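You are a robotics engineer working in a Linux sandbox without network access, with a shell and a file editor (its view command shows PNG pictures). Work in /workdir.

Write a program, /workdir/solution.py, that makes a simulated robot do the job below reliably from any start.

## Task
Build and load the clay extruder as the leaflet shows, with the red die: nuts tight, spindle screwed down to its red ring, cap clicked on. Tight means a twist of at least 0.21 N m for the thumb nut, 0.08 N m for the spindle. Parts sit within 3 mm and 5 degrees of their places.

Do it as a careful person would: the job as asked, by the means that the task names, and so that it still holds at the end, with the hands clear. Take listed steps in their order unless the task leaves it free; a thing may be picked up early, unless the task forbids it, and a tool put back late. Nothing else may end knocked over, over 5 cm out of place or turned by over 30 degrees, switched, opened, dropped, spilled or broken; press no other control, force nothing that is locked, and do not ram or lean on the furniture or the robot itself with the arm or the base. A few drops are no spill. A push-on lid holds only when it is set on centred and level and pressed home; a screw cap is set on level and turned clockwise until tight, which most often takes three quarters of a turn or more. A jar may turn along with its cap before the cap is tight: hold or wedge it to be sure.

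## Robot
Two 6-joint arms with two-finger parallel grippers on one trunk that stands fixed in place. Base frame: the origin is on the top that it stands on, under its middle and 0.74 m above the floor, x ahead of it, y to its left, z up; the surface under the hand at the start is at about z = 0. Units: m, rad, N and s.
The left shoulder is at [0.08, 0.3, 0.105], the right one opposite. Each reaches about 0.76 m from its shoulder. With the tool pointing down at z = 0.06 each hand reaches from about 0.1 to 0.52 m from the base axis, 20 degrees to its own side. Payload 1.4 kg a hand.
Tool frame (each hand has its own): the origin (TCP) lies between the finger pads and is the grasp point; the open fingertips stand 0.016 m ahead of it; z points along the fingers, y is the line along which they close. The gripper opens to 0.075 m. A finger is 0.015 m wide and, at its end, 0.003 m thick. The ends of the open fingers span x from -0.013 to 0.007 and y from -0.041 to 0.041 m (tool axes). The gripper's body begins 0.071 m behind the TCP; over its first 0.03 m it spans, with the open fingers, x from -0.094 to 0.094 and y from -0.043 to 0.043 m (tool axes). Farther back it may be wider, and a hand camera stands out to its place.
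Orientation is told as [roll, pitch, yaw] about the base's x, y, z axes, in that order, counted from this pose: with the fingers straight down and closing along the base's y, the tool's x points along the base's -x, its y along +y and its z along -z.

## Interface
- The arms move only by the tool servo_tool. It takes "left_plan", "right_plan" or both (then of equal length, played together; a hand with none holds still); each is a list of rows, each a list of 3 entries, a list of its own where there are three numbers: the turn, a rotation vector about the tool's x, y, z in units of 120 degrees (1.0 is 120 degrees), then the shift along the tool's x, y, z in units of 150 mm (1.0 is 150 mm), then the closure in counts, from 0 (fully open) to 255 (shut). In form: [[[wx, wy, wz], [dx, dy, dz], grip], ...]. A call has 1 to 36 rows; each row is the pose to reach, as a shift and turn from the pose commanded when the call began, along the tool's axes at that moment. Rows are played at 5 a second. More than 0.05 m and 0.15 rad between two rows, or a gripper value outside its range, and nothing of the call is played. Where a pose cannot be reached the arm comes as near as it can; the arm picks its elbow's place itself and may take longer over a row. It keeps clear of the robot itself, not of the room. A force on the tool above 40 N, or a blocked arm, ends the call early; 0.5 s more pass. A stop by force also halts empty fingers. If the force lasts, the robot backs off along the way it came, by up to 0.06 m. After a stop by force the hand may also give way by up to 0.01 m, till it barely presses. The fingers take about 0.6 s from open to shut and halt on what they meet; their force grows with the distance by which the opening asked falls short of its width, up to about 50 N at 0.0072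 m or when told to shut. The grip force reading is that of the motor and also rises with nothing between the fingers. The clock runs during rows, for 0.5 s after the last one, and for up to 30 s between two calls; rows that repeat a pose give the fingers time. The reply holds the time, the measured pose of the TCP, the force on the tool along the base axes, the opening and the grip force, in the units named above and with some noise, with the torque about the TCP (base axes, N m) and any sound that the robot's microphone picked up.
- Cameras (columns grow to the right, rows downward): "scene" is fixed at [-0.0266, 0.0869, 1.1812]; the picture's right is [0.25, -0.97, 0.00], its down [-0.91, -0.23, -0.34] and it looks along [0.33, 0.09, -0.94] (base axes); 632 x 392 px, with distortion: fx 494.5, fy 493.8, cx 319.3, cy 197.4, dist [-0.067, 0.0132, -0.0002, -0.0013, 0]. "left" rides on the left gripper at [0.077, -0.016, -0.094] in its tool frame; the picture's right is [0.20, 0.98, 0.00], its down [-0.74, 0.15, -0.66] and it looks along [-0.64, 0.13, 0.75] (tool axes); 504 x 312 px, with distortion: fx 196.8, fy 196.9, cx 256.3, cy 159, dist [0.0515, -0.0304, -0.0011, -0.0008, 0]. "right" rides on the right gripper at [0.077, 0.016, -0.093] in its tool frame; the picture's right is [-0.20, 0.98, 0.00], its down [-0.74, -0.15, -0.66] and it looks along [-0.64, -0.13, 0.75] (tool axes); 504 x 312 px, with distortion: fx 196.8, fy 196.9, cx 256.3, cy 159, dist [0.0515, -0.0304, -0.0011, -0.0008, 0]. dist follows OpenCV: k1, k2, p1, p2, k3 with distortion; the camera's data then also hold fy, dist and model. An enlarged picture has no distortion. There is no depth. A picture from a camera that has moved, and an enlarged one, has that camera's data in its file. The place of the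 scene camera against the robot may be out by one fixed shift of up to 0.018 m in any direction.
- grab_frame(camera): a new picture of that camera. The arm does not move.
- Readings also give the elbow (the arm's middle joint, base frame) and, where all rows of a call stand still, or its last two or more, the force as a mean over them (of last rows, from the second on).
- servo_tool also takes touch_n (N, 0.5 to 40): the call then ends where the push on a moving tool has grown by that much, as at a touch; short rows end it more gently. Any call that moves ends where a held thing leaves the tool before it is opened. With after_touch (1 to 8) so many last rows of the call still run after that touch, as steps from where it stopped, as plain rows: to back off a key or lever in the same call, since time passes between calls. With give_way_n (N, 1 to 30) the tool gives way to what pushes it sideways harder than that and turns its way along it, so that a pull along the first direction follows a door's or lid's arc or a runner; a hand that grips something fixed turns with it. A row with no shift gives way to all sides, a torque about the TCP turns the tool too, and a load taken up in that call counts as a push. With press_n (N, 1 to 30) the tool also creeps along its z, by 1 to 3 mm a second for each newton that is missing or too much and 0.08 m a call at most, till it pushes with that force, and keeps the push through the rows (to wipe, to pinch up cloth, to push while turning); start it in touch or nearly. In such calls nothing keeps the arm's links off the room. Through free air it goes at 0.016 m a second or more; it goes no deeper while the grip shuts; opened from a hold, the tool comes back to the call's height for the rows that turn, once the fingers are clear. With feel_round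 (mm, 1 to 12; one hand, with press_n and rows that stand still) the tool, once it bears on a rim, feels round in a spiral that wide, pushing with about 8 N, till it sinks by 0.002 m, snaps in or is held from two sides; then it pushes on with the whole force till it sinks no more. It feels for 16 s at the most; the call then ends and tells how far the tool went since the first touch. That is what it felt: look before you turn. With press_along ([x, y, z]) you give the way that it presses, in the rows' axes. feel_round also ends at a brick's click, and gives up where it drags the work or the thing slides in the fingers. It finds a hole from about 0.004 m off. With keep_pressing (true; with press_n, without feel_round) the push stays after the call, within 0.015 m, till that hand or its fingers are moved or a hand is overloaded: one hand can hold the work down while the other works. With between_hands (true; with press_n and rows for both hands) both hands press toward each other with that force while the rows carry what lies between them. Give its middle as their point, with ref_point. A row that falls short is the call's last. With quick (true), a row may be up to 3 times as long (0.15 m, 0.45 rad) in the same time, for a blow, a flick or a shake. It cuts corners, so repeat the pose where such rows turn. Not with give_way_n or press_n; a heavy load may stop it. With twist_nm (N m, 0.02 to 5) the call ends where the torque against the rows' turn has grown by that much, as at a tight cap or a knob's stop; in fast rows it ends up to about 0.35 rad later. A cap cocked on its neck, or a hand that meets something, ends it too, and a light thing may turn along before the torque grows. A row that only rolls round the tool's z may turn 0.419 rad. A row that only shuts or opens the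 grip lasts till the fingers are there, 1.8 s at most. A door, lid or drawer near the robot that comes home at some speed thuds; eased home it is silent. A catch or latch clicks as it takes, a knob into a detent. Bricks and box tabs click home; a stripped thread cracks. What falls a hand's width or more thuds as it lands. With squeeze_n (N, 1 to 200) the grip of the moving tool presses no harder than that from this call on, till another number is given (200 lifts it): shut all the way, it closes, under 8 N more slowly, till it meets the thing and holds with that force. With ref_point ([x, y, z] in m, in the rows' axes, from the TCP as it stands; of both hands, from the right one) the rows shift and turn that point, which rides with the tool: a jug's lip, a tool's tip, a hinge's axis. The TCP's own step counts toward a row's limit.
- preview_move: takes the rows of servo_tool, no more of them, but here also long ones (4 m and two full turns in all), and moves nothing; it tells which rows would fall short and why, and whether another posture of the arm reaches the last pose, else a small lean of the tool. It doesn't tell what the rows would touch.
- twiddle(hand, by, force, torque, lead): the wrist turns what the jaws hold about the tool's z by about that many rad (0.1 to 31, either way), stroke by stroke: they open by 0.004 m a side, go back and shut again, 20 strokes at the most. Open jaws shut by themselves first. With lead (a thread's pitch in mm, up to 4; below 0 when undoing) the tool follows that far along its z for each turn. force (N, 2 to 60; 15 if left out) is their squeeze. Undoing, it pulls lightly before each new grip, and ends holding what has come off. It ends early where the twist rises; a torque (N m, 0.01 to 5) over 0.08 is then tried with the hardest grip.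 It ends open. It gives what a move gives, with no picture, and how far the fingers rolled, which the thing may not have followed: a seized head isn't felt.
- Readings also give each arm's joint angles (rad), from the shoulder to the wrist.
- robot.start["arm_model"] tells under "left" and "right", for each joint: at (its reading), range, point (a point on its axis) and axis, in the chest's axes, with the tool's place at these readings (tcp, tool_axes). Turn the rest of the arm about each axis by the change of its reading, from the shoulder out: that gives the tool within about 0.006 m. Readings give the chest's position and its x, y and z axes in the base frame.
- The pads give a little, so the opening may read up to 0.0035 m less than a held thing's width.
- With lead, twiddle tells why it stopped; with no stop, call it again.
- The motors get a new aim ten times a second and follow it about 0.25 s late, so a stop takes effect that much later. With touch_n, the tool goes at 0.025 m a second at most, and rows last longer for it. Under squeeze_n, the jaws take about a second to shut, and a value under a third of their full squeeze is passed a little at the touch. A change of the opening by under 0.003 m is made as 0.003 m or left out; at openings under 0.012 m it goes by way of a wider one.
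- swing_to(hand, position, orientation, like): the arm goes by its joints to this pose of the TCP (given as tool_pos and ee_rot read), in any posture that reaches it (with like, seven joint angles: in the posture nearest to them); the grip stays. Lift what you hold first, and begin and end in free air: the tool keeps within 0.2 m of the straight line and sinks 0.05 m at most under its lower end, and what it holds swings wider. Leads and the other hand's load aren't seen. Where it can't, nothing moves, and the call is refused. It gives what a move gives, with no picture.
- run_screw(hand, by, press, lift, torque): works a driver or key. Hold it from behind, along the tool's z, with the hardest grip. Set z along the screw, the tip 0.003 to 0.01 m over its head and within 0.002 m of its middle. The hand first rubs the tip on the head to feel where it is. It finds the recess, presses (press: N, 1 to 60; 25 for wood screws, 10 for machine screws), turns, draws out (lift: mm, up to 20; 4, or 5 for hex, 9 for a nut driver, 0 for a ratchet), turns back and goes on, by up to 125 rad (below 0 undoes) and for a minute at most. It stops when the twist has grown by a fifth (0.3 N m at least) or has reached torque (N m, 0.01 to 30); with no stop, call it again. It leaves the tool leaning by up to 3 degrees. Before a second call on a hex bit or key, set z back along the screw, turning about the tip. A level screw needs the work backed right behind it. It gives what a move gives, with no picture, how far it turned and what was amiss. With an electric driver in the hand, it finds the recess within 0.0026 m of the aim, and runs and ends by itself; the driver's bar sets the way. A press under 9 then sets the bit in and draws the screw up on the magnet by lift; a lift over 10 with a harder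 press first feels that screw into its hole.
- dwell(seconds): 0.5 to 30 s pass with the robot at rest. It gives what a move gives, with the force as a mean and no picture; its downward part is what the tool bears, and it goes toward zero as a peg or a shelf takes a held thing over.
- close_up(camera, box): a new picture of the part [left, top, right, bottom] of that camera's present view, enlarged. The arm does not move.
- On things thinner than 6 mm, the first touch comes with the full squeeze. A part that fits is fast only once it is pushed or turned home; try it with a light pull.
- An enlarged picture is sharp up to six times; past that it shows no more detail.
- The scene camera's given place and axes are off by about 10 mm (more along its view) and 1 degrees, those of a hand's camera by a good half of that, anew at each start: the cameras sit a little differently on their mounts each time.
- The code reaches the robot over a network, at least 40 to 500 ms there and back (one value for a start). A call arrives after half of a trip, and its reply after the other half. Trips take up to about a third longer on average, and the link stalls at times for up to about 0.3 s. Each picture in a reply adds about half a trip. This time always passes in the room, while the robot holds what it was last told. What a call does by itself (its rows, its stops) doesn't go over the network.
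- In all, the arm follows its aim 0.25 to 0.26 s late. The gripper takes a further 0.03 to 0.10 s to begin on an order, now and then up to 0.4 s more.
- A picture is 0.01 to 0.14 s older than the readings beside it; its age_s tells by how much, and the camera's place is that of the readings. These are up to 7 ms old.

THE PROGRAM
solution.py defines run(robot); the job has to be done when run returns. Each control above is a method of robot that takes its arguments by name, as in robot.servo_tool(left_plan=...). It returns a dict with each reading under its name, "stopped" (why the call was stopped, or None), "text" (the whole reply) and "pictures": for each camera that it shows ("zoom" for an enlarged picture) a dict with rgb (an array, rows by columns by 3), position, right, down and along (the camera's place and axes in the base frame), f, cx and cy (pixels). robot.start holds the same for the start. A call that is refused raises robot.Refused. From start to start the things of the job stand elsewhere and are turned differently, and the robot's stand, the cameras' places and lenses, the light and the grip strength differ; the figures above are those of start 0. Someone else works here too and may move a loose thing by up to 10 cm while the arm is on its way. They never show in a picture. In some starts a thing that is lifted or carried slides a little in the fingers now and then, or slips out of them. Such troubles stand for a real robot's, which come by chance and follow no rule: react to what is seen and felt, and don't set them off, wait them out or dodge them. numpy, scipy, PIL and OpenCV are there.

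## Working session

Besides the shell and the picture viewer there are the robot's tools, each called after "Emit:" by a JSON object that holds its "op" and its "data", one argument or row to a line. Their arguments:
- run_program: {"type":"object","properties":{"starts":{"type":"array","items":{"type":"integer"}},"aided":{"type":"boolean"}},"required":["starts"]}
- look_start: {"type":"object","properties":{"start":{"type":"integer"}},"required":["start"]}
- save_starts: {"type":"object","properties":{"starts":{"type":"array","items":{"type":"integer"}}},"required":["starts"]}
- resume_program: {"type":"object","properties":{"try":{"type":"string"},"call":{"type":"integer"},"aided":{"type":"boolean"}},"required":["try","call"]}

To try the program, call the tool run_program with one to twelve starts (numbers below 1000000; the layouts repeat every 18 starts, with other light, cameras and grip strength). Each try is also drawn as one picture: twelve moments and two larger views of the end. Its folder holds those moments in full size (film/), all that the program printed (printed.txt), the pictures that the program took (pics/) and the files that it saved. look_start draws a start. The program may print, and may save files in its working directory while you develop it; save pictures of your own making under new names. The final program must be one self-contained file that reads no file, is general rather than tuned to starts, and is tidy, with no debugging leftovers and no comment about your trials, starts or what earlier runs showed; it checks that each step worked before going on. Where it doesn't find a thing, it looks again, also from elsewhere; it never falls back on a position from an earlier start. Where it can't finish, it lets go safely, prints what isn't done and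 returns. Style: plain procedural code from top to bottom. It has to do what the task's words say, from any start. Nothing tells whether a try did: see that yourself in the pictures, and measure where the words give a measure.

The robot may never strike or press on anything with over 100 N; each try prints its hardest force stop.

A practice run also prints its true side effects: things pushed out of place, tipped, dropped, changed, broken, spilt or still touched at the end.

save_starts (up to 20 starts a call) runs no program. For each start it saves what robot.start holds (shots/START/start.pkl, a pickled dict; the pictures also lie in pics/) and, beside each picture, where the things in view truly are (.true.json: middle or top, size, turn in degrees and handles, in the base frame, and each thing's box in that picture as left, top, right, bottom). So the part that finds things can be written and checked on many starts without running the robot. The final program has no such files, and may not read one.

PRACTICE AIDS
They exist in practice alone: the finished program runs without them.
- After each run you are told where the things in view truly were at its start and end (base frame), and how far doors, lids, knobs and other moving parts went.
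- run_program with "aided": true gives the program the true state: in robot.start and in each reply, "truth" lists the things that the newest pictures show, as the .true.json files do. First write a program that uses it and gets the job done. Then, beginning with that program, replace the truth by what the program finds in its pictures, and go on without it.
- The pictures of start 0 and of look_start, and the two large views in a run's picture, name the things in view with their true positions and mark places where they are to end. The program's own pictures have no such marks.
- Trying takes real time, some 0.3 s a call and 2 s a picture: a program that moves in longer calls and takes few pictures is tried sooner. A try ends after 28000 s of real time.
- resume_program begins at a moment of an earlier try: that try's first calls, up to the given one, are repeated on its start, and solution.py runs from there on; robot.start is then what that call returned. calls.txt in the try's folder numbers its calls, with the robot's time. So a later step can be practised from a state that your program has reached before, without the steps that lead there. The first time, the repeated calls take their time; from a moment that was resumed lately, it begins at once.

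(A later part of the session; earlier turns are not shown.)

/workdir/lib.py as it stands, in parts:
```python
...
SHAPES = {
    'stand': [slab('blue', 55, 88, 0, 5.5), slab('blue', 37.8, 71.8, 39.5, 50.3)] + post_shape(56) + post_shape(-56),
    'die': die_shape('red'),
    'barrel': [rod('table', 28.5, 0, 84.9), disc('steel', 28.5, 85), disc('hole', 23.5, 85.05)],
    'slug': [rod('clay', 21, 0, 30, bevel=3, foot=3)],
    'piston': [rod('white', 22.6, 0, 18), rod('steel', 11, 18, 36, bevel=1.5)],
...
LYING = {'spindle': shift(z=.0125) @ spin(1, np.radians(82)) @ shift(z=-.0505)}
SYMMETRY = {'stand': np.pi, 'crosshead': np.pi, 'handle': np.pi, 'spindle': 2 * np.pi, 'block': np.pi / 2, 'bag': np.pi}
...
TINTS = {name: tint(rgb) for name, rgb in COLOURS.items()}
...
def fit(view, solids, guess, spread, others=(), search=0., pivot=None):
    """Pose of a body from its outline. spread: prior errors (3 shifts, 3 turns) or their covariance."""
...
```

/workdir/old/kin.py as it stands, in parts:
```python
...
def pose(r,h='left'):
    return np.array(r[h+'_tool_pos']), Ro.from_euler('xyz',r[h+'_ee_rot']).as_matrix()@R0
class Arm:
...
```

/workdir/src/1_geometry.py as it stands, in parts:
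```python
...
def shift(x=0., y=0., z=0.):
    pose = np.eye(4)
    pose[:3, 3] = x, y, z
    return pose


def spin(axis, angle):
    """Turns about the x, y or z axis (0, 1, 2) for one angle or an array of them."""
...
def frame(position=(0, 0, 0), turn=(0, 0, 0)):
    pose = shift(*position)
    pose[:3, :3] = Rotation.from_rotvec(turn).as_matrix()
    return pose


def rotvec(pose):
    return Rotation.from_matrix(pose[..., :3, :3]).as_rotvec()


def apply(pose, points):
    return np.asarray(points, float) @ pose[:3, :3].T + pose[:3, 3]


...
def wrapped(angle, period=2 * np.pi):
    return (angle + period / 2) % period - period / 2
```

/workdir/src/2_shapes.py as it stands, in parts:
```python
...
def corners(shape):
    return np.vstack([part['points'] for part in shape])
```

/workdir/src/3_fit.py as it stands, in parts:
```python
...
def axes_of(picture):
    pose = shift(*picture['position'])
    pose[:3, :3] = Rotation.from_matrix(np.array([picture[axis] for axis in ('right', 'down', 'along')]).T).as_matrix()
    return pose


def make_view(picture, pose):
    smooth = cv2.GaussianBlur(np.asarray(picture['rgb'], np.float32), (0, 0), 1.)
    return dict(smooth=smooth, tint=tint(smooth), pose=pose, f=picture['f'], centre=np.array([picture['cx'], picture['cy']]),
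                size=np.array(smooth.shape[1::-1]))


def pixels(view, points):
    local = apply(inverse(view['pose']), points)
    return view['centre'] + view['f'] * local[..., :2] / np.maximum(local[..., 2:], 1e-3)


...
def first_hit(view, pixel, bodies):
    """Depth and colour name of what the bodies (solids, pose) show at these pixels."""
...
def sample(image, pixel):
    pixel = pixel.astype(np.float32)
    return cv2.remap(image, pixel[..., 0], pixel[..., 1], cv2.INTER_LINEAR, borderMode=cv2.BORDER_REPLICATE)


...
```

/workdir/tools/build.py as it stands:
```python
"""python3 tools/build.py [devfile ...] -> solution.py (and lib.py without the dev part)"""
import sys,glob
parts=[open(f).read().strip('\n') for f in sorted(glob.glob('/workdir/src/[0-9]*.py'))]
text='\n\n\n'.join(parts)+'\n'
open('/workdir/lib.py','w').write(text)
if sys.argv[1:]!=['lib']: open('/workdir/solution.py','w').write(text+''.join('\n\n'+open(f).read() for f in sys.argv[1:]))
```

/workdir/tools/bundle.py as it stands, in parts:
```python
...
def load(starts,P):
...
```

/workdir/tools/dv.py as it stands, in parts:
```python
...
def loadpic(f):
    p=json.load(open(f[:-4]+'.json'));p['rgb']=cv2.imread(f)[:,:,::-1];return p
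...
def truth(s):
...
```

```bash
cd /workdir && cat > src/4_arm.py <<'E'
# ---------------------------------------------------------------- the arm's kinematics and errors

LOW = np.array([-2.5, -1.536, .035, -1.536, -1.536, -2.059])
HIGH = np.array([2.5, 2.059, 3.054, 1.536, 1.536, 2.059])
UPPER_ARM, FOREARM, WRIST, HAND = .264, (.245, 0, .06), .074, (-.044, 0, -.1663)
DOWNWARD = np.diag([-1., 1, -1, 1])
LEFT_CAMERA = dict(position=(.077, -.016, -.093), right=(.2032, .9791, .0009), down=(-.7384, .1539, -.6566),
                   along=(-.643, .1328, .7542))
# What the readings do not show, as (typical value, spread); the calibration estimates it.
ERRORS = dict(offset=([0] * 6, [.002] + [.04] * 5), mount=([0] * 6, [.008, .008, .012] + [.008] * 3),
              base=([0, 0, -.003, 0, -.015, 0], [1e-5, 1e-5, .004, .005, .006, 1e-5]),
              sag=([.001, .002, .007, .014], [.001, .001, .003, .006]), slack=([.003] * 4, [.002] * 4),
              play=([0] * 6, [.002, 1e-5, 1e-5, 1e-5, .001, .001]), stand=([0] * 3, [.05, .05, .1]))


def links(joints):
    """Frames of the upper arm, the forearm, the wrist and the tool, from the arm's foot."""
    q = np.moveaxis(np.asarray(joints), -1, 0)
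    upper = spin(2, q[0]) @ shift(.02) @ spin(1, q[1])
    fore = upper @ shift(z=UPPER_ARM) @ spin(1, q[2] - np.pi / 2)
    wrist = fore @ shift(*FOREARM) @ spin(1, q[3] - np.pi / 2)
    return upper, fore, wrist, wrist @ shift(z=-WRIST) @ spin(0, q[4]) @ spin(2, q[5]) @ shift(*HAND) @ DOWNWARD


def base_of(arm):
    return arm['foot'] @ frame(*np.split(arm['errors']['base'], 2))


def tool_at(arm, joints):
    return base_of(arm) @ links(joints)[3]


def joints_for(arm, tool):
    """Joint angles for one tool pose or an array of them; NaN where the arm is too short."""
    hand = inverse(base_of(arm)) @ tool @ DOWNWARD @ inverse(shift(*HAND))
    x, y, z = np.moveaxis(hand[..., :3, 3], -1, 0)
    yaw = np.arctan2(y, x)
    local = spin(2, -yaw) @ hand
    pitch = np.arctan2(local[..., 0, 2], local[..., 2, 2])
    out, up = np.hypot(x, y) - .02 + WRIST * np.sin(pitch), z + WRIST * np.cos(pitch)
    fore = norm(FOREARM)
    cosine = (out ** 2 + up ** 2 - UPPER_ARM ** 2 - fore ** 2) / (2 * UPPER_ARM * fore)
    bend = np.arccos(np.where(abs(cosine) < .985, cosine, np.nan))
    shoulder = np.arctan2(out, up) - np.arctan2(fore * np.sin(bend), UPPER_ARM + fore * cosine)
    elbow = bend + np.arctan2(FOREARM[2], FOREARM[0])
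    return np.stack([yaw, shoulder, elbow, wrapped(pitch + np.pi - shoulder - elbow),
                     -np.arcsin(np.clip(local[..., 1, 2], -1, 1)), np.arctan2(local[..., 1, 0], local[..., 1, 1])], -1)


def jacobian(joints):
    """Shift and turn of the TCP, in base axes, for each radian of each joint."""
    tools = links(joints + np.eye(7, 6, -1) * 1e-6)[3]
    return np.c_[tools[1:, :3, 3] - tools[0, :3, 3], rotvec(tools[1:] @ inverse(tools[0]))].T / 1e-6


def bending(arm, joints):
    """How far the true joints lie from the motors: fixed offsets, and sag and slack under the arm's weight."""
    upper, fore, wrist, tool = links(joints)
    outward = spin(2, np.asarray(joints)[..., 0])[..., :3, 0]
    mass = (tool @ [-.04, 0, -.11, 1])[..., :3]
    shoulder, elbow, pitch, hand = [(point * outward).sum(-1) for point in (upper[..., :3, 3], fore[..., :3, 3], wrist[..., :3, 3], mass)]
    sideways = (np.cross(mass - (wrist @ [0, 0, -WRIST, 1])[..., :3], [0, 0, -1]) * wrist[..., :3, 0]).sum(-1)
    torque = 9.8 * np.stack([1.2 * elbow + .9 * (pitch + hand) - 3 * shoulder, .9 * (pitch + hand - 2 * elbow),
                             .9 * (hand - pitch), .7 * sideways], -1)
    bend = np.zeros(np.shape(joints)) + arm['errors']['offset']
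    bend[..., 1:5] += torque * arm['errors']['sag'] + np.tanh(torque / .05) * arm['errors']['slack']
    return bend


def true_joints(arm, motor_angles, way):
    return motor_angles + bending(arm, motor_angles) + arm['errors']['play'] * way


def motors_for(arm, joints):
    return joints - bending(arm, joints - arm['errors']['offset'])


def leeway(arm, joints):
    """Distance to the nearest joint limit, negative where the joints cannot be reached."""
    angles = joints - arm['errors']['offset']
    return np.nan_to_num(np.minimum(angles - LOW, HIGH - angles).min(-1), nan=-1.)


def mount_of(arm):
    mount = axes_of(LEFT_CAMERA)
    if arm['hand'] == 'right':
        mount = np.diag([1, -1, 1, 1]) @ mount @ np.diag([-1, 1, 1, 1])
    return mount @ frame(*np.split(arm['errors']['mount'], 2))


def reading(arm, name):
    return np.array(arm['reply'][arm['hand'] + '_' + name])


def motors(arm):
    q, side = reading(arm, 'joint angles'), np.sign(arm['foot'][1, 3])
    return np.array([-side * q[0], q[1], q[3], q[4], side * (q[5] - np.pi / 2), side * q[6]])


def joints_now(arm):
    return true_joints(arm, motors(arm), arm['way'])


def tool_now(arm):
    return tool_at(arm, joints_now(arm))
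E
cat > src/5_motion.py <<'E'
# ---------------------------------------------------------------- moving the soft joints

STICTION = np.array([6, 15, 15, 18, 15, 13]) / 1000
DROOP = np.array([-1, -3, 0, -1, 0, 0]) / 1000


def new_arm(robot, hand):
    arm = dict(robot=robot, hand=hand, foot=shift(.06, .3 if hand == 'left' else -.3, .105), reply=robot.start, grip=0,
               way=np.zeros(6), errors={name: np.array(value, float) for name, (value, _) in ERRORS.items()}, held=None)
    anchor(arm)
    return arm


def call(arm, control, **arguments):
    """Uses one of the robot's controls, keeps its readings and notes which way each motor last turned."""
    before = motors(arm)
    arm['reply'] = getattr(arm['robot'], control)(**arguments)
    arm['way'] = np.clip(arm['way'] + (motors(arm) - before) / .002, -1, 1)
    return arm['reply']


def anchor(arm):
    """Makes the commanded pose known by commanding the place where the arm stands."""
    arm['aim'] = np.clip(motors(arm), LOW + .01, HIGH - .01)
    tool = arm['foot'] @ links(arm['aim'])[3]
    angles = Rotation.from_matrix((tool @ DOWNWARD)[:3, :3]).as_euler('xyz')
    call(arm, 'swing_to', hand=arm['hand'], position=tool[:3, 3].tolist(), orientation=angles.tolist())


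def divide(start, goal, step=.04, turn=.12):
    """Evenly spaced joint rows from start to goal with no more than this shift and turn of the tool in each."""
    ends = links(np.linspace(start, goal, 21))[3]
    moves = inverse(ends[:-1]) @ ends[1:]
    count = 20 * max(norm(moves[:, :3, 3], axis=1).max() / step, norm(rotvec(moves), axis=1).max() / turn)
    return list(np.linspace(start, goal, int(count) + 2)[1:])


def play(arm, aims, **options):
    """Plays rows of motor angles. Returns why the arm stopped early, or None."""
    aims = list(np.clip(aims, LOW + .002, HIGH - .002))
    aims = [row for a, b in zip([arm['aim']] + aims, aims) for row in divide(a, b, .049, .148)]
    for first in range(0, len(aims), 36):
        batch = aims[first:first + 36]
        moves = inverse(links(arm['aim'])[3]) @ links(batch)[3]
        rows = [[(rotvec(move) / np.radians(120)).tolist(), (move[:3, 3] / .15).tolist(), arm['grip']] for move in moves]
        reply = call(arm, 'servo_tool', **{arm['hand'] + '_plan': rows}, **options)
        arm['aim'] = batch[-1]
        stopped = reply['stopped'] or ('out of reach' if 'out of reach' in reply['text'] else None)
        if stopped:
            anchor(arm)
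            return stopped
    return None


def follow(arm, path, **options):
    """Moves the motors along a path, leading each joint by its stiction so that it arrives."""
    path = np.array([motors(arm)] + list(path))
    steps = np.diff(path, axis=0)
    ahead = np.sign(path[-1] - path[0]) * (abs(path[-1] - path[0]) > .0015)
    aims = list(path[1:] + np.where(abs(steps) > .002, np.sign(steps), ahead) * STICTION)
    return play(arm, np.array(aims + [aims[-1], path[-1]]) + DROOP, **options)
E
mkdir -p dev && cat > dev/settle.py <<'E'
import pickle
def run(robot):
    arm=new_arm(robot,'left');L=[]
    def log(tag,goal=None):
        L.append(dict(tag=tag,aim=arm['aim'].copy(),q=motors(arm),goal=goal,F=reading(arm,'wrist_force'),T=reading(arm,'torque'),t=arm['reply']['time']))
    rng=np.random.default_rng(0)
    q0=motors(arm)
    home=joints_for(arm,shift(.36,.3,.3)@spin(1,-.6)@DOWNWARD)
    mid=joints_for(arm,shift(.38,.3,.2)@spin(1,-.3)@DOWNWARD)
    follow(arm,divide(q0,mid)+divide(mid,home));log('far',home)
    # staircase on all joints
    for sgn in(1,-1,1):
        base=motors(arm)
        for k in range(1,13):
            play(arm,[base+sgn*k*STICTION*.2]);log('stair')
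        for k in range(2):
            call(arm,'dwell',seconds=2);log('dwell')
        play(arm,[motors(arm)]);log('centre')
    for i in range(12):
        goal=home+rng.normal(0,.05,6)
        follow(arm,divide(motors(arm),goal));log('move',goal)
        for k in range(4):
            follow(arm,[goal]);log('again%d'%k,goal)
    for i in range(12):
        goal=home+rng.normal(0,.05,6)
        follow(arm,divide(motors(arm),goal));log('move',goal)
        play(arm,[goal+DROOP+STICTION*a for a in(1.5,1.5,-1.3,-1.3,1.1,1.1,-1,-1,.85,.85,-.7,-.7,0)]);log('shake',goal)
    pickle.dump(L,open('log.pkl','wb'))
E
python3 tools/build.py dev/settle.py && python3 -c "import solution"; python3 - <<'E'
import sys;sys.path.insert(0,'/workdir/tools')
from dv import *
for s in range(18): print(s, truth(s)[0][1][1,3], end='; ')
E
```

```text
0 0.30000000000000004; 1 -0.2; 2 0.30000000000000004; 3 -0.3; 4 -0.3; 5 -0.2; 6 0.30000000000000004; 7 0.30000000000000004; 8 0.25; 9 -0.2; 10 -0.2; 11 0.30000000000000004; 12 -0.2; 13 0.30000000000000004; 14 0.30000000000000004; 15 -0.2; 16 -0.3; 17 0.30000000000000004; 
```

Emit:
{"op": "run_program", "data": {
  "starts": [7]
}}

```text
start 7: the program ran to its end; ended at 236 s after 131 calls; force stops 0; side effects: none; picture: runs/016_start7/film.png
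truly, at the start (base frame, m): strap die middle [0.232, 0.298, 0.008], turned -24.0 degrees; extruder barrel middle [0.149, 0.429, 0.043], turned 46.0 degrees; clay slug middle [0.473, 0.282, 0.015], turned -59.0 degrees; clay slug middle [0.362, 0.603, 0.015], turned -4.0 degrees; piston middle [0.463, 0.561, 0.018], turned 74.0 degrees; crosshead middle [0.158, 0.078, 0.007], turned -6.0 degrees; wing handle middle [0.207, 0.179, 0.009], turned -36.0 degrees; thumb nut middle [0.464, 0.361, 0.008], turned 102.0 degrees; thumb nut middle [0.311, 0.169, 0.008], turned 78.0 degrees; spindle middle [0.524, 0.174, 0.013], turned 5.0 degrees; lock cap middle [0.274, 0.073, 0.009], turned 115.0 degrees; long ware board middle [0.48, -0.2, 0.006], turned -88.0 degrees; star die middle [0.255, 0.43, 0.008], turned -70.0 degrees; spindle block middle [0.425, 0.1, 0.017], turned -90.0 degrees; leaflet middle [0.636, 0.525, 0.133], turned -89.0 degrees; coil die middle [0.265, 0.61, 0.008], turned -70.0 degrees
truly, at the end (base frame, m): strap die middle [0.232, 0.298, 0.008], turned -24.0 degrees; extruder barrel middle [0.149, 0.429, 0.043], turned 46.0 degrees; clay slug middle [0.473, 0.282, 0.015], turned -59.0 degrees; clay slug middle [0.362, 0.603, 0.015], turned -4.0 degrees; piston middle [0.463, 0.561, 0.018], turned 74.0 degrees; crosshead middle [0.158, 0.078, 0.007], turned -6.0 degrees; wing handle middle [0.207, 0.179, 0.009], turned -36.0 degrees; thumb nut middle [0.464, 0.361, 0.008], turned 102.0 degrees; thumb nut middle [0.311, 0.169, 0.008], turned 78.0 degrees; spindle middle [0.524, 0.174, 0.013], turned 5.0 degrees; lock cap middle [0.274, 0.073, 0.009], turned 115.0 degrees; long ware board middle [0.48, -0.2, 0.006], turned -88.0 degrees;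 spindle block middle [0.425, 0.1, 0.017], turned -90.0 degrees; star die middle [0.255, 0.43, 0.008], turned -70.0 degrees; leaflet middle [0.636, 0.525, 0.133], turned -89.0 degrees; coil die middle [0.265, 0.61, 0.008], turned -70.0 degrees
```

```bash
cd /workdir && cat > /tmp/a.py <<'E'
import sys;sys.path.insert(0,'/workdir/tools')
from dv import *
np.set_printoptions(precision=1)
L=pickle.load(open('runs/016_start7/log.pkl','rb'))
q0=L[0]['q']
for l in L[:32]:
    tau=jacobian(l['q']).T@np.r_[l['F'],l['T']]
    print(l['tag'].ljust(7),(l['q']-q0)*1e3,(l['aim']-l['q'])*1e3,(tau*100))
X=np.array([l['aim']-l['q'] for l in L]);Y=np.array([jacobian(l['q']).T@np.r_[l['F'],l['T']] for l in L])
for j in range(6):
    p=np.polyfit(X[:,j],Y[:,j],1);print(j,p,np.std(Y[:,j]-np.polyval(p,X[:,j])))
for tag in('move','again0','again1','again2','again3','shake'):
    E=np.array([l['q']-l['goal'] for l in L if l['tag']==tag]);D=np.array([jacobian(l['q'])[:3]@(l['q']-l['goal']) for l in L if l['tag']==tag])
    print(tag,E.mean(0)*1e3,E.std(0)*1e3,np.sqrt((D**2).mean(0))*1e3)
E
python3 /tmp/a.py
```

```text
far     [0. 0. 0. 0. 0. 0.] [-1.  12.5 -4.4  3.4 -2.2  2. ] [ 10.  -30.1 -31.7 -12.    7.2  -1.6]
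stair   [ 2.  0.  0.  0.  0. -1.] [-0.8  3.   3.   3.6  3.   3.6] [-35.2 -11.1 -42.  -35.4 -16.9   7.3]
stair   [2. 0. 0. 0. 1. 0.] [0.4 6.  6.  7.2 5.  5.2] [-10.  -16.2 -16.9  -9.   -6.4  -1.8]
stair   [2. 0. 2. 0. 1. 0.] [ 1.6  9.   7.  10.8  8.   7.8] [-13.9 -50.4 -34.    0.8  -3.5   0.2]
stair   [2. 2. 2. 0. 3. 0.] [ 2.8 10.  10.  14.4  9.  10.4] [ -8.8 -22.7  11.8  30.1  -6.6  -0.5]
stair   [ 2.  2. 12.  0.  3.  0.] [ 4. 13.  3. 18. 12. 13.] [ -6.1 -32.3 -53.3 -32.1  -2.4  -5.6]
stair   [ 2.  4. 12.  0.  5.  4.] [ 5.2 14.   6.  21.6 13.  11.6] [-14.  -50.9 -45.3 -10.6 -10.1  -1.2]
stair   [ 3.  4. 14.  3.  5.  5.] [ 5.4 17.   7.  22.2 16.  13.2] [-26.  -39.7 -38.7 -15.1 -16.8  -2.4]
stair   [ 2.  4. 16.  8. 12.  5.] [ 7.6 20.   8.  20.8 12.  15.8] [  2.1 -61.8 -51.3  -9.6  -1.8  -5.1]
stair   [ 5. 12. 16. 17. 12.  9.] [ 5.8 15.  11.  15.4 15.  14.4] [ -3.7 -56.3 -31.4   5.9  -0.8  -6.9]
stair   [ 5. 12. 23. 17. 14. 12.] [ 7. 18.  7. 19. 16. 14.] [-24.7 -54.7 -51.7 -12.1 -15.    0.6]
stair   [ 5. 16. 26. 21. 19. 14.] [ 8.2 17.   7.  18.6 14.  14.6] [-25.1 -19.  -35.8 -26.3 -16.8  -4.2]
stair   [ 7. 18. 28. 22. 19. 16.] [ 7.4 18.   8.  21.2 17.  15.2] [-17.6 -39.1 -21.4   3.2 -12.7  -4.4]
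dwell   [ 7. 25. 28. 26. 24. 21.] [ 7.4 11.   8.  17.2 12.  10.2] [-24.7 -53.8 -47.4 -10.  -12.9  -3.5]
dwell   [ 7. 25. 28. 26. 24. 21.] [ 7.4 11.   8.  17.2 12.  10.2] [ -3.3 -33.6 -45.6 -22.6  -5.4  -3.1]
centre  [ 5. 25. 28. 26. 22. 19.] [2. 0. 0. 0. 2. 2.] [ -0.1 -13.  -18.9  -9.5  -0.6  -2.5]
stair   [ 2. 25. 26. 26. 22. 21.] [ 1.8 -3.  -1.  -3.6 -3.  -4.6] [ 31.3  19.   -7.4 -22.1  18.5  -6.1]
stair   [ 2. 25. 26. 26. 20. 19.] [ 0.6 -6.  -4.  -7.2 -4.  -5.2] [ -1.4  14.5 -17.6 -26.9   1.8   0.7]
stair   [ 0. 25. 25. 26. 20. 19.] [  1.4  -9.   -6.  -10.8  -7.   -7.8] [ 9.9  6.8  6.9  4.8  7.4 -4.6]
stair   [ 2. 25. 25. 24. 20. 19.] [ -1.8 -12.   -9.  -12.4 -10.  -10.4] [-12.5   9.7 -38.8 -44.6  -7.7   5.4]
stair   [ 2. 25. 25. 22. 19. 19.] [ -3. -15. -12. -14. -12. -13.] [-4.  54.1 53.2 16.9 -3.6  3.1]
stair   [ 0. 25. 23. 22. 19. 18.] [ -2.2 -18.  -13.  -17.6 -15.  -14.6] [11.7 56.7 34.2 -3.6  8.5  2.8]
stair   [ 0. 21. 21. 21. 17. 16.] [ -3.4 -17.  -14.  -20.2 -16.  -15.2] [14.1 38.6 53.4 30.2 11.5  3.3]
stair   [ 0. 21. 21. 17. 14. 16.] [ -4.6 -20.  -17.  -19.8 -16.  -17.8] [-8.1 84.  70.8 13.  -3.3  1.2]
stair   [-2. 18. 19. 12. 12. 14.] [ -3.8 -20.  -18.  -18.4 -17.  -18.4] [17.  56.3 64.  26.3 14.   2.3]
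stair   [-2. 11. 19.  7.  7.  7.] [ -5. -16. -21. -17. -15. -14.] [19.  31.9 22.4  0.2 11.1  3.6]
stair   [-2. 11. 12.  5.  5.  5.] [ -6.2 -19.  -17.  -18.6 -16.  -14.6] [ 7.  69.9 70.1 26.3  5.3  4.8]
stair   [-2.  2. 12. -4.  0. -1.] [ -7.4 -13.  -20.  -13.2 -14.  -11.2] [ 10.    5.4 -16.5 -18.8   8.1   3.7]
dwell   [-2.  0. 11. -5. -2. -3.] [ -7.4 -11.  -19.  -12.2 -12.   -9.2] [13.1 60.  41.1  2.9  6.4 -0.4]
dwell   [-2.  0. 11. -5. -2. -3.] [ -7.4 -11.  -19.  -12.2 -12.   -9.2] [ 7.  36.9 38.7 16.8  8.   0.1]
centre  [-2.  0. 12. -5.  0. -3.] [ 0.  0. -1.  0. -2.  0.] [-7.  25.5 26.8 10.8 -4.7  3.6]
stair   [ 2. -2. 14. -5.  0. -3.] [-2.8  5.   1.   3.6  3.   2.6] [ 20.  -21.3 -28.2 -13.3  10.3  -0.4]
0 [-12.1  -0. ] 0.172395780048243
1 [-19.4  -0. ] 0.28024851388303496
2 [-28.3  -0.1] 0.3691946396511152
3 [ 1. -0.] 0.26969307071924004
4 [-4.4 -0. ] 0.09145062957523156
5 [-2.7  0. ] 0.034453892058036985
move [-1.1 -0.7  1.1 -0.4 -0.  -0.8] [3.5 7.  7.8 6.  5.9 5.6] [1.7 1.4 1.8]
again0 [-2.6  2.3 -1.1  2.   0.8 -0.7] [2.9 4.5 5.4 4.  3.7 2.7] [1.  1.1 1.2]
again1 [-2.1  1.7  0.1  0.7  0.5 -0.7] [1.9 4.  3.9 2.5 2.8 1.6] [0.9 0.8 1.1]
again2 [-2.   1.7  0.7  0.2  0.9 -0.9] [1.7 2.8 2.4 1.1 2.8 1.4] [0.6 0.7 1. ]
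again3 [-1.7  1.1  0.3  0.3  0.5 -1. ] [2.3 2.6 2.1 0.9 2.6 1.4] [0.6 0.7 0.7]
shake [-0.3  0.   3.6 -2.   0.1 -0.7] [2.8 4.8 5.2 2.5 1.8 2.3] [0.9 0.7 1.6]
```

```bash
cd /workdir && python3 - <<'E'
import re
s=open('src/4_arm.py').read()
s=s.replace('''def joints_for(arm, tool):
    """Joint angles for one tool pose or an array of them; NaN where the arm is too short."""
    hand = inverse(base_of(arm)) @ tool @ DOWNWARD @ inverse(shift(*HAND))
''','''def solve_links(tool):
    """Joint angles for one tool pose from the arm's foot, or an array of them; NaN where the arm is too short."""
    hand = tool @ DOWNWARD @ inverse(shift(*HAND))
''').replace('''abs(cosine) < .985, cosine''','''abs(cosine) < 1, cosine''')
s=s.replace('''def jacobian(joints):''','''def joints_for(arm, tool):
    return solve_links(inverse(base_of(arm)) @ tool)


def jacobian(joints):''')
s=s.replace('''def motors(arm):
    q, side = reading(arm, 'joint angles'), np.sign(arm['foot'][1, 3])
    return np.array([-side * q[0], q[1], q[3], q[4], side * (q[5] - np.pi / 2), side * q[6]])
''','''def motors(arm):
    """The motors' angles; they follow from the tool's reading more finely than they are read themselves."""
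    q, side = reading(arm, 'joint angles'), np.sign(arm['foot'][1, 3])
    coarse = np.array([-side * q[0], q[1], q[3], q[4], side * (q[5] - np.pi / 2), side * q[6]])
    tool = frame(reading(arm, 'tool_pos'), Rotation.from_euler('xyz', reading(arm, 'ee_rot')).as_rotvec()) @ DOWNWARD
    fine = solve_links(inverse(arm['foot']) @ tool)
    return fine if abs(fine - coarse).max() < .006 else coarse
''')
s=s.replace("LOW = np.array([-2.5, -1.536, .035,","LOW = np.array([-2.5, -1.536, .035,")
open('src/4_arm.py','w').write(s)
s=open('dev/settle.py').read()
s=s.replace("t=arm['reply']['time'])","t=arm['reply']['time'],J=reading(arm,'joint angles'),P=reading(arm,'tool_pos'),R=reading(arm,'ee_rot'))")
s=s.replace("""    pickle.dump""","""    for i in range(6):
        z=robot.close_up(camera='left',box=[0,0,100,62]);arm['reply']=z;log('pic');L[-1]['cam']=axes_of(z['pictures']['zoom'])
    pickle.dump""")
open('dev/settle.py','w').write(s)
E
python3 tools/build.py dev/settle.py && python3 -c "import solution"
```

```text
(no output)
```

Emit:
{"op": "run_program", "data": {
  "starts": [7]
}}

```text
start 7: the program crashed; ended at 236 s after 132 calls; force stops 0; side effects: none; picture: runs/017_start7/film.png
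truly, at the start (base frame, m): strap die middle [0.232, 0.298, 0.008], turned -24.0 degrees; extruder barrel middle [0.149, 0.429, 0.043], turned 46.0 degrees; clay slug middle [0.473, 0.282, 0.015], turned -59.0 degrees; clay slug middle [0.362, 0.603, 0.015], turned -4.0 degrees; piston middle [0.463, 0.561, 0.018], turned 74.0 degrees; crosshead middle [0.158, 0.078, 0.007], turned -6.0 degrees; wing handle middle [0.207, 0.179, 0.009], turned -36.0 degrees; thumb nut middle [0.464, 0.361, 0.008], turned 102.0 degrees; thumb nut middle [0.311, 0.169, 0.008], turned 78.0 degrees; spindle middle [0.524, 0.174, 0.013], turned 5.0 degrees; lock cap middle [0.274, 0.073, 0.009], turned 115.0 degrees; long ware board middle [0.48, -0.2, 0.006], turned -88.0 degrees; star die middle [0.255, 0.43, 0.008], turned -70.0 degrees; spindle block middle [0.425, 0.1, 0.017], turned -90.0 degrees; leaflet middle [0.636, 0.525, 0.133], turned -89.0 degrees; coil die middle [0.265, 0.61, 0.008], turned -70.0 degrees
truly, at the end (base frame, m): strap die middle [0.232, 0.298, 0.008], turned -24.0 degrees; extruder barrel middle [0.149, 0.429, 0.043], turned 46.0 degrees; clay slug middle [0.473, 0.282, 0.015], turned -59.0 degrees; clay slug middle [0.362, 0.603, 0.015], turned -4.0 degrees; piston middle [0.463, 0.561, 0.018], turned 74.0 degrees; crosshead middle [0.158, 0.078, 0.007], turned -6.0 degrees; wing handle middle [0.207, 0.179, 0.009], turned -36.0 degrees; thumb nut middle [0.464, 0.361, 0.008], turned 102.0 degrees; thumb nut middle [0.311, 0.169, 0.008], turned 78.0 degrees; spindle middle [0.524, 0.174, 0.013], turned 5.0 degrees; lock cap middle [0.274, 0.073, 0.009], turned 115.0 degrees; long ware board middle [0.48, -0.2, 0.006], turned -88.0 degrees;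 spindle block middle [0.425, 0.1, 0.017], turned -90.0 degrees; star die middle [0.255, 0.43, 0.008], turned -70.0 degrees; leaflet middle [0.636, 0.525, 0.133], turned -89.0 degrees; coil die middle [0.265, 0.61, 0.008], turned -70.0 degrees
Traceback (most recent call last):
  File "solution.py", line 491, in run
    z=robot.close_up(camera='left',box=[0,0,100,62]);arm['reply']=z;log('pic');L[-1]['cam']=axes_of(z['pictures']['zoom'])
                                                                    ~~~^^^^^^^
  File "solution.py", line 467, in log
    L.append(dict(tag=tag,aim=arm['aim'].copy(),q=motors(arm),goal=goal,F=reading(arm,'wrist_force'),T=reading(arm,'torque'),t=arm['reply']['time'],J=reading(arm,'joint angles'),P=reading(arm,'tool_pos'),R=reading(arm,'ee_rot')))
                                                  ~~~~~~^^^^^
  File "solution.py", line 385, in motors
    q, side = reading(arm, 'joint angles'), np.sign(arm['foot'][1, 3])
              ~~~~~~~^^^^^^^^^^^^^^^^^^^^^
  File "solution.py", line 380, in reading
    return np.array(arm['reply'][arm['hand'] + '_' + name])
                    ~~~~~~~~~~~~^^^^^^^^^^^^^^^^^^^^^^^^^^
KeyError: 'left_joint angles'
```

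```bash
cd /workdir && python3 - <<'E'
import sys;sys.path.insert(0,'/workdir/tools')
from dv import *
np.set_printoptions(precision=5)
for h in('left','right'):
    M=[]
    for s in range(18):
        st=pickle.load(open(f'shots/{s}/start.pkl','rb'))
        T=frame(st[h+'_tool_pos'],Rotation.from_euler('xyz',st[h+'_ee_rot']).as_rotvec())@DOWNWARD
        M.append(inverse(T)@axes_of(st['pictures'][h]))
    print(np.mean(M,0)[:3],np.std(M,0)[:3].max(0))
s=open('dev/settle.py').read()
s=s[:s.index("    # staircase")]+'''
    for i in range(10):
        goal=home+rng.normal(0,.05,6)
        follow(arm,divide(motors(arm),goal));log('move',goal)
        for k in range(4):
            follow(arm,[goal]);log('again%d'%k,goal)
    for i in range(14):
        goal=home+rng.normal(0,.05,6)
        follow(arm,divide(motors(arm),goal));log('move',goal)
        lead=np.zeros(6)
        for k in range(6):
            miss=goal-motors(arm);way=np.sign(miss)*(abs(miss)>.0008)
            lead=way*np.where(way*lead>0,abs(lead)+.15*STICTION,.7*STICTION)
            play(arm,[goal+DROOP+lead]*2+[goal+DROOP]);log('int%d'%k,goal)
    for i in range(3):
        call(arm,'dwell',seconds=1);log('dwell')
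        z=robot.close_up(camera='left',box=[0,0,100,62]);L[-1]['cam']=axes_of(z['pictures']['zoom'])
    pickle.dump(L,open('log.pkl','wb'))
'''
open('dev/settle.py','w').write(s)
E
python3 tools/build.py dev/settle.py && python3 -c "import solution"
```

```text
[[ 0.20275 -0.73843 -0.64312  0.07737]
 [ 0.97923  0.15288  0.13318 -0.01574]
 [-0.00002 -0.65677  0.75409 -0.09259]] [0.00101 0.00091 0.00125 0.00144]
[[-0.20302 -0.73838 -0.6431   0.07745]
 [ 0.97917 -0.15308 -0.13335  0.01586]
 [ 0.00002 -0.65678  0.75408 -0.09292]] [0.0011  0.00086 0.00106 0.00051]
```

Emit:
{"op": "run_program", "data": {
  "starts": [7]
}}

```text
start 7: the program ran to its end; ended at 255 s after 156 calls; force stops 0; side effects: none; picture: runs/018_start7/film.png
truly, at the start (base frame, m): strap die middle [0.232, 0.298, 0.008], turned -24.0 degrees; extruder barrel middle [0.149, 0.429, 0.043], turned 46.0 degrees; clay slug middle [0.473, 0.282, 0.015], turned -59.0 degrees; clay slug middle [0.362, 0.603, 0.015], turned -4.0 degrees; piston middle [0.463, 0.561, 0.018], turned 74.0 degrees; crosshead middle [0.158, 0.078, 0.007], turned -6.0 degrees; wing handle middle [0.207, 0.179, 0.009], turned -36.0 degrees; thumb nut middle [0.464, 0.361, 0.008], turned 102.0 degrees; thumb nut middle [0.311, 0.169, 0.008], turned 78.0 degrees; spindle middle [0.524, 0.174, 0.013], turned 5.0 degrees; lock cap middle [0.274, 0.073, 0.009], turned 115.0 degrees; long ware board middle [0.48, -0.2, 0.006], turned -88.0 degrees; star die middle [0.255, 0.43, 0.008], turned -70.0 degrees; spindle block middle [0.425, 0.1, 0.017], turned -90.0 degrees; leaflet middle [0.636, 0.525, 0.133], turned -89.0 degrees; coil die middle [0.265, 0.61, 0.008], turned -70.0 degrees
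truly, at the end (base frame, m): strap die middle [0.232, 0.298, 0.008], turned -24.0 degrees; extruder barrel middle [0.149, 0.429, 0.043], turned 46.0 degrees; clay slug middle [0.473, 0.282, 0.015], turned -59.0 degrees; clay slug middle [0.362, 0.603, 0.015], turned -4.0 degrees; piston middle [0.463, 0.561, 0.018], turned 74.0 degrees; crosshead middle [0.158, 0.078, 0.007], turned -6.0 degrees; wing handle middle [0.207, 0.179, 0.009], turned -36.0 degrees; thumb nut middle [0.464, 0.361, 0.008], turned 102.0 degrees; thumb nut middle [0.311, 0.169, 0.008], turned 78.0 degrees; spindle middle [0.524, 0.174, 0.013], turned 5.0 degrees; lock cap middle [0.274, 0.073, 0.009], turned 115.0 degrees; long ware board middle [0.48, -0.2, 0.006], turned -88.0 degrees; spindle block middle [0.425, 0.1, 0.017], turned -90.0 degrees; star die middle [0.255, 0.43, 0.008], turned -70.0 degrees; leaflet middle [0.636, 0.525, 0.133], turned -89.0 degrees; coil die middle [0.265, 0.61, 0.008], turned -70.0 degrees
```

```bash
cd /workdir && cat > /tmp/a.py <<'E'
import sys;sys.path.insert(0,'/workdir/tools')
from dv import *
np.set_printoptions(precision=1)
L=pickle.load(open('runs/018_start7/log.pkl','rb'))
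for tag in('move','again0','again1','again2','again3','int0','int1','int2','int3','int4','int5'):
    E=np.array([l['q']-l['goal'] for l in L if l['tag']==tag]);D=np.array([jacobian(l['q'])[:3]@(l['q']-l['goal']) for l in L if l['tag']==tag])
    print(tag,E.mean(0)*1e3,E.std(0)*1e3,np.sqrt((D**2).mean(0))*1e3)
for l in L[-17:]:
    print(l['tag'],(l['q']-(l['goal'] if l['goal'] is not None else L[-4]['q']))*1e3,l['t'],l.get('cam',np.eye(4))[:3,3]*1e3,l['P']*1e3)
E
python3 /tmp/a.py
```

```text
move [-2.3 -1.8  2.  -0.8  1.5  0.7] [4.2 5.2 6.7 6.4 5.8 6. ] [1.8 1.8 2.2]
again0 [-3.5 -0.9  1.3 -0.7  1.5  1.2] [2.9 4.2 4.7 3.1 3.2 2.7] [1.1 1.3 0.7]
again1 [-2.7 -0.4  1.2 -1.2  1.3  0.5] [2.7 2.5 2.5 1.6 2.  2.8] [0.7 1.1 0.6]
again2 [-2.5 -1.   2.1 -0.9  1.7  0.4] [1.8 1.6 4.8 1.7 1.8 1.9] [0.7 0.9 1. ]
again3 [-2.3 -1.6  3.6 -1.8  0.9 -0.5] [2.  1.4 3.3 1.3 1.5 1.5] [0.5 0.8 0.9]
int0 [-0.4 -0.7  3.6 -2.7 -0.3 -0.9] [3.  3.1 6.4 4.3 5.2 4.4] [0.9 1.4 1.7]
int1 [-0.8 -0.5  3.1 -1.9 -0.3 -0.7] [3.1 3.2 5.6 3.6 4.1 4.5] [0.8 1.2 1.5]
int2 [-1.5  0.2  3.4 -1.4 -0.  -0.6] [2.4 2.5 4.5 2.6 3.2 3.2] [0.6 1.1 1.5]
int3 [-0.7  0.6  2.5 -0.6 -0.4 -0.7] [2.1 1.4 3.2 1.4 1.9 2.5] [0.5 0.7 1.1]
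int4 [-1.   0.   2.  -0.2 -0.2 -0.1] [2.3 1.7 3.2 1.8 1.7 1.4] [0.4 0.7 1. ]
int5 [ 0.3 -0.  -0.1  1.  -0.3 -0.7] [2.2 1.5 3.1 2.3 2.4 2. ] [0.7 0.6 1. ]
move [-5.3  3.2 -7.2 -0.8 -5.6 -3.7] 225.6 [0. 0. 0.] [364.3 312.2 277. ]
int0 [-2.8  3.9 -6.2 -0.4 -5.  -2.3] 227.2 [0. 0. 0.] [364.2 313.  276.5]
int1 [-3.7  4.2 -2.7 -1.1 -3.8 -1.4] 228.8 [0. 0. 0.] [364.1 312.9 275.5]
int2 [-2.8  3.9 -0.7 -0.9 -4.3 -2.1] 230.4 [0. 0. 0.] [363.8 313.1 275. ]
int3 [-4.9  3.3 -0.7 -0.8  0.1  2.3] 232.1 [0. 0. 0.] [363.7 313.  275.2]
int4 [-3.9 -0.5 -0.7 -1.1 -0.2  1.3] 233.6 [0. 0. 0.] [363.1 313.3 276.3]
int5 [-1.3 -0.1 -0.1  1.8 -0.6  1. ] 235.4 [0. 0. 0.] [362.4 314.  275.8]
move [ 0.5  4.7 -4.9  4.   2.8  4.6] 237.2 [0. 0. 0.] [366.3 266.3 274. ]
int0 [-0.3  3.4 -1.7  2.1  3.2  5.3] 238.8 [0. 0. 0.] [366.2 266.1 273.6]
int1 [-0.6  3.8 -2.1  2.1  3.3  5.5] 240.4 [0. 0. 0.] [366.3 266.  273.6]
int2 [ 0.2  4.1 -2.4  2.   0.7  0.4] 242.0 [0. 0. 0.] [366.4 266.  273.6]
int3 [-0.1  4.  -2.6  0.3  0.8  0.6] 243.6 [0. 0. 0.] [366.8 265.9 273.8]
int4 [-0.1  3.4 -1.5 -0.2  0.8  0.7] 245.1 [0. 0. 0.] [366.7 265.9 273.7]
int5 [ 5.4  1.4  4.7  1.6 -2.4 -1.5] 246.7 [0. 0. 0.] [365.5 267.3 272.4]
dwell [-0.3  0.  -0.   0.   1.   2. ] 248.6 [252.5 262.  319. ] [365.5 267.3 272.4]
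dwell [-0.3  0.  -0.   0.   1.   2. ] 251.2 [252.5 262.  319. ] [365.5 267.3 272.4]
dwell [-0.3  0.3 -0.8  0.5  1.   2. ] 253.9 [252.4 262.  319. ] [365.5 267.3 272.5]
```

```bash
cd /workdir
cat > src/6_find.py <<'E'
# ---------------------------------------------------------------- finding things on the table

COUNTS = {'stand': 1, 'die': 1, 'green die': 1, 'yellow die': 1, 'cap': 1, 'nut': 2, 'crosshead': 1, 'handle': 1,
          'block': 1, 'bag': 1, 'barrel': 1, 'piston': 1, 'slug': 2, 'spindle': 1}
CELL = .0025
GRID = np.stack(np.meshgrid(np.arange(.02, .8, CELL), np.arange(-1, 1, CELL), indexing='ij'), -1)


def camera_pose(arm, camera):
    return arm['scene'] if camera == 'scene' else tool_now(arm) @ mount_of(arm)


def look(arm, camera, points=None, margin=0.):
    """An enlarged view of these points and a margin in metres round them, or the whole view. None if out of sight."""
    lens, pose = arm['robot'].start['pictures'][camera], camera_pose(arm, camera)
    size = np.array(np.shape(lens['rgb'])[1::-1])
    middle, half = size / 2, size / 2
    if points is not None:
        local = apply(inverse(pose), points)
        if local[:, 2].min() < .01:
            return None
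        flat = np.clip(local[:, :2] / local[:, 2:], -1.4, 1.4)
        radial = np.polyval([*lens.get('dist', [0, 0])[1::-1], 1], (flat ** 2).sum(1, keepdims=True))
        flat = flat * radial * lens['f'] + [lens['cx'], lens['cy']]
        middle = (flat.min(0) + flat.max(0)) / 2
        if (middle < 0).any() or (middle > size).any():
            return None
        half = size / 2 * np.clip(((np.ptp(flat, axis=0) + 2 * margin * lens['f'] / local[:, 2].mean()) / size).max(), 1 / 6, 1)
        middle = np.clip(middle, half, size - half)
    box = np.r_[middle - half, middle + half].round().astype(int).tolist()
    return make_view(arm['robot'].close_up(camera=camera, box=box)['pictures']['zoom'], pose)


def likelihood(tints, colour):
    """How much these tints, counted from the table's, speak for a colour, 0 to 1."""
    expected = TINTS[colour] - TINTS['table']
    chroma = .04 + .17 * norm(expected[:2])
    own = np.exp(-.5 * (((tints - expected) / [chroma, chroma, .14 if colour in ('steel', 'mirror') else .06]) ** 2).sum(-1))
    return own / (own + np.exp(-.5 * ((tints / [.04, .05, .12]) ** 2).sum(-1)) + .1)


def plan_view(view, height):
    """The view's tints laid on the grid at this height, counted from the table's; far off where nothing is seen."""
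    flat = pixels(view, np.dstack([GRID, np.full(GRID.shape[:2], height)]))
    seen = ((flat > 0) & (flat < view['size'] - 1)).all(-1)
    tints = sample(view['tint'], np.clip(flat, -1, 9999))
    table = seen & (abs(GRID - [.35, 0]) < [.25, .6]).all(-1)
    return np.where(seen[..., None], tints - np.median(tints[table], 0) if table.any() else 9, 9)


def footprint(kind, pose):
    """The colours that a thing shows from above, cell by cell, and the height at which it shows most."""
    reach = int(norm(apply(pose, corners(SHAPES[kind]))[:, :2], axis=1).max() / CELL) + 6
    cells = np.stack(np.meshgrid(*[np.arange(-reach, reach + 1)] * 2, indexing='ij'), -1)
    above = dict(pose=shift(z=10) @ spin(0, np.pi), f=10 / CELL, centre=np.zeros(2))
    depth, colour = first_hit(above, cells.reshape(-1, 2) * [1, -1], [(SHAPES[kind], pose)])
    return colour.reshape(cells.shape[:2]), 10 - np.median(depth[np.isfinite(depth)])


def candidates(view, kind, count):
    """The likeliest poses of a kind of thing on the table, by its colours and its shape from above."""
    lying = LYING.get(kind, np.eye(4))
    colours, height = footprint(kind, lying)
    tints = plan_view(view, height)
    names = [name for name in set(colours.ravel()) - {'table'} if (colours == name).sum() > 8]
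    chances = {name: likelihood(tints, name).astype(np.float32) for name in names}
    body = (colours != 'table').astype(np.uint8)
    ring = cv2.dilate(body, np.ones((11, 11))) - cv2.dilate(body, np.ones((3, 3)))
    kernels = {name: np.float32((colours == name) / body.sum() - (colours == name).sum() / body.sum() * ring / ring.sum())
               for name in names}
    yaws = np.arange(0, SYMMETRY.get(kind, .1), np.radians(10))
    turns = [cv2.getRotationMatrix2D((len(body) // 2,) * 2, np.degrees(yaw), 1) for yaw in yaws]
    scores = np.array([sum(cv2.filter2D(chances[name], -1, cv2.warpAffine(kernels[name], turn, body.shape)) for name in names)
                       for turn in turns])
    best, found = scores.max(0), []
    while len(found) < count and best.max() > .2:
        cell = np.unravel_index(best.argmax(), best.shape)
        found.append((best.max(), shift(*GRID[cell]) @ spin(2, yaws[scores[:, cell[0], cell[1]].argmax()]) @ lying))
        best[norm(GRID - GRID[cell], axis=-1) < .025] = 0
    return found


def agreement(view, solids, pose, others=()):
    """How well a body's colours at this pose match the view, 0 to 1."""
    flat = pixels(view, apply(pose, corners(solids)))
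    room = .3 * np.ptp(flat, axis=0).max()
    low, high = np.maximum(flat.min(0) - room, 0), np.minimum(flat.max(0) + room, view['size'] - 1)
    spots = np.stack(np.meshgrid(*np.linspace(low, high, 40).T), -1).reshape(-1, 2)
    (depth, colour), (hiding, _) = first_hit(view, spots, [(solids, pose)]), first_hit(view, spots, others)
    own, table = (colour != 'table') & (depth < hiding), np.isinf(depth) & np.isinf(hiding)
    if own.sum() < 10 or table.sum() < 10:
        return 0.
    tints = sample(view['tint'], spots[None])[0]
    tints = tints - np.median(tints[table], 0)
    return sum(likelihood(tints[own & (colour == name)], name).sum() for name in set(colour[own])) / own.sum()
E
cat > /tmp/d3.py <<'E'
import sys;sys.path.insert(0,'/workdir/tools')
from dv import *
np.set_printoptions(precision=2)
def full(s):
    p=loadpic(f'runs/015_start{s}/pics/018_scene.png');K=np.array([[p['f'],0,p['cx']],[0,p['fy'],p['cy']],[0,0,1]]);K2=K.copy();K2[1,1]=p['f']
    p['rgb']=cv2.undistort(np.ascontiguousarray(p['rgb']),K,np.array(p['dist']),None,K2);return make_view(p,axes_of(p))
if __name__=='__main__':
  for s in(0,1,3,4,5,7,8,11,14):
    t0=time.time();v=full(s);T=truth(s);V=[make_view(p,axes_of(p)) for p in map(loadpic,sorted(glob.glob(f'runs/015_start{s}/pics/*zoom.png')))]
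    best=lambda P:min(V,key=lambda v:abs((pixels(v,P[:3,3])-v['size']/2)/v['size']).max())
    out=[]
    for k,n in COUNTS.items():
        C=candidates(v,k,n+2)
        if k=='stand': off=C[0][1][:2,3]-T[0][1][:2,3]
        o=''
        for sc,P in C:
            ok=min([norm(P[:2,3]-off-p[:2,3]) for kk,p in T if kk==k]+[9])<.03
            z=best(P);f=fit(z,SHAPES[k],P,[.005,.005,.002,.01,.01,.12],search=.008)
            o+=' %s%.0f/%.0f/%.0f'%('*' if ok else '',sc*100,f['score']*100,agreement(z,SHAPES[k],f['pose'])*100)
        out.append(k[:5]+o)
    print(s,'%.1fs'%(time.time()-t0),' | '.join(out))
E
python3 tools/build.py lib && python3 /tmp/d3.py
```

```text
0 3.9s stand *53/52/61 *42/9/39 *40/15/54 | die *83/100/81 *20/4/35 | green *63/100/70 | yello | cap *72/100/84 42/47/30 29/45/29 | nut *65/100/76 *60/100/72 | cross *56/90/70 *50/74/64 *43/75/59 | handl 56/25/3 56/25/2 54/22/3 | block *66/53/73 48/33/50 40/48/51 | bag 42/15/7 40/15/24 39/16/3 | barre *49/100/58 30/8/2 23/6/18 | pisto *81/83/83 46/0/0 46/21/53 | slug *79/91/78 *68/74/73 57/31/50 52/27/3 | spind 55/30/63 *55/70/68 55/32/5
1 3.6s stand *50/72/63 *40/9/43 35/20/40 | die *75/100/78 | green *48/100/62 | yello *69/97/71 | cap 51/43/33 27/25/1 22/6/0 | nut 40/44/2 *27/100/64 | cross *50/97/69 45/70/62 *38/67/55 | handl 59/33/19 51/27/5 50/21/55 | block *65/53/71 51/31/51 40/34/56 | bag 55/19/5 48/21/5 45/21/5 | barre *31/94/52 24/13/43 24/18/1 | pisto *83/59/78 44/38/54 39/19/2 | slug *64/96/72 *58/93/72 55/7/0 51/33/4 | spind 55/27/8 53/30/9 53/33/7
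3 3.6s stand *58/90/75 *44/16/52 *41/32/58 | die *76/100/80 | green *53/100/65 | yello | cap *75/100/78 44/43/28 34/22/2 | nut *28/100/53 | cross *43/100/67 41/46/9 37/22/68 | handl *46/45/0 44/0/0 43/14/0 | block *63/58/72 47/27/41 41/41/53 | bag 47/0/18 43/14/0 41/0/18 | barre *37/100/65 27/6/22 22/6/2 | pisto *82/83/86 45/0/0 43/39/24 | slug *60/100/70 *55/72/72 53/36/4 46/33/31 | spind 52/38/45 47/16/3 46/35/3
4 3.6s stand *61/96/70 *47/33/54 *41/11/42 | die | green *53/100/65 | yello *67/100/73 | cap *77/100/77 32/50/29 30/15/2 | nut *65/100/73 *36/91/63 29/26/3 | cross *54/90/54 *47/64/47 44/51/27 | handl 48/12/3 48/23/0 48/6/3 | block *61/76/67 52/33/49 42/27/47 | bag *56/72/11 48/1/6 47/0/1 | barre *42/100/55 30/5/5 29/11/17 | pisto *84/91/88 40/27/23 39/27/50 | slug *67/94/75 55/31/3 51/11/4 51/0/0 | spind 59/67/67 52/6/8 49/28/70
5 3.6s stand *58/80/70 49/34/55 *42/12/50 | die *62/100/72 | green *57/100/68 | yello *72/100/75 | cap *75/100/68 44/50/30 35/47/22 | nut *50/100/70 42/38/6 *25/100/42 | cross *64/100/69 *56/72/63 *48/62/58 | handl 54/33/12 51/37/9 49/29/3 | block *62/62/73 53/35/50 41/41/56 | bag 46/17/30 38/4/1 *37/17/0 | barre *45/100/60 29/3/5 28/12/20 | pisto *80/74/83 43/36/53 41/0/2 | slug *68/100/76 66/54/56 55/26/38 53/16/0 | spind *56/73/60 53/23/54 52/23/55Traceback (most recent call last):
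  File "/tmp/d3.py", line 9, in <module>
    t0=time.time();v=full(s);T=truth(s);V=[make_view(p,axes_of(p)) for p in map(loadpic,sorted(glob.glob(f'runs/015_start{s}/pics/*zoom.png')))]
                     ~~~~^^^
  File "/tmp/d3.py", line 5, in full
    p=loadpic(f'runs/015_start{s}/pics/018_scene.png');K=np.array([[p['f'],0,p['cx']],[0,p['fy'],p['cy']],[0,0,1]]);K2=K.copy();K2[1,1]=p['f']
  File "/workdir/tools/dv.py", line 18, in loadpic
    p=json.load(open(f[:-4]+'.json'));p['rgb']=cv2.imread(f)[:,:,::-1];return p
                ~~~~^^^^^^^^^^^^^^^^
FileNotFoundError: [Errno 2] No such file or directory: 'runs/015_start7/pics/018_scene.json'
```

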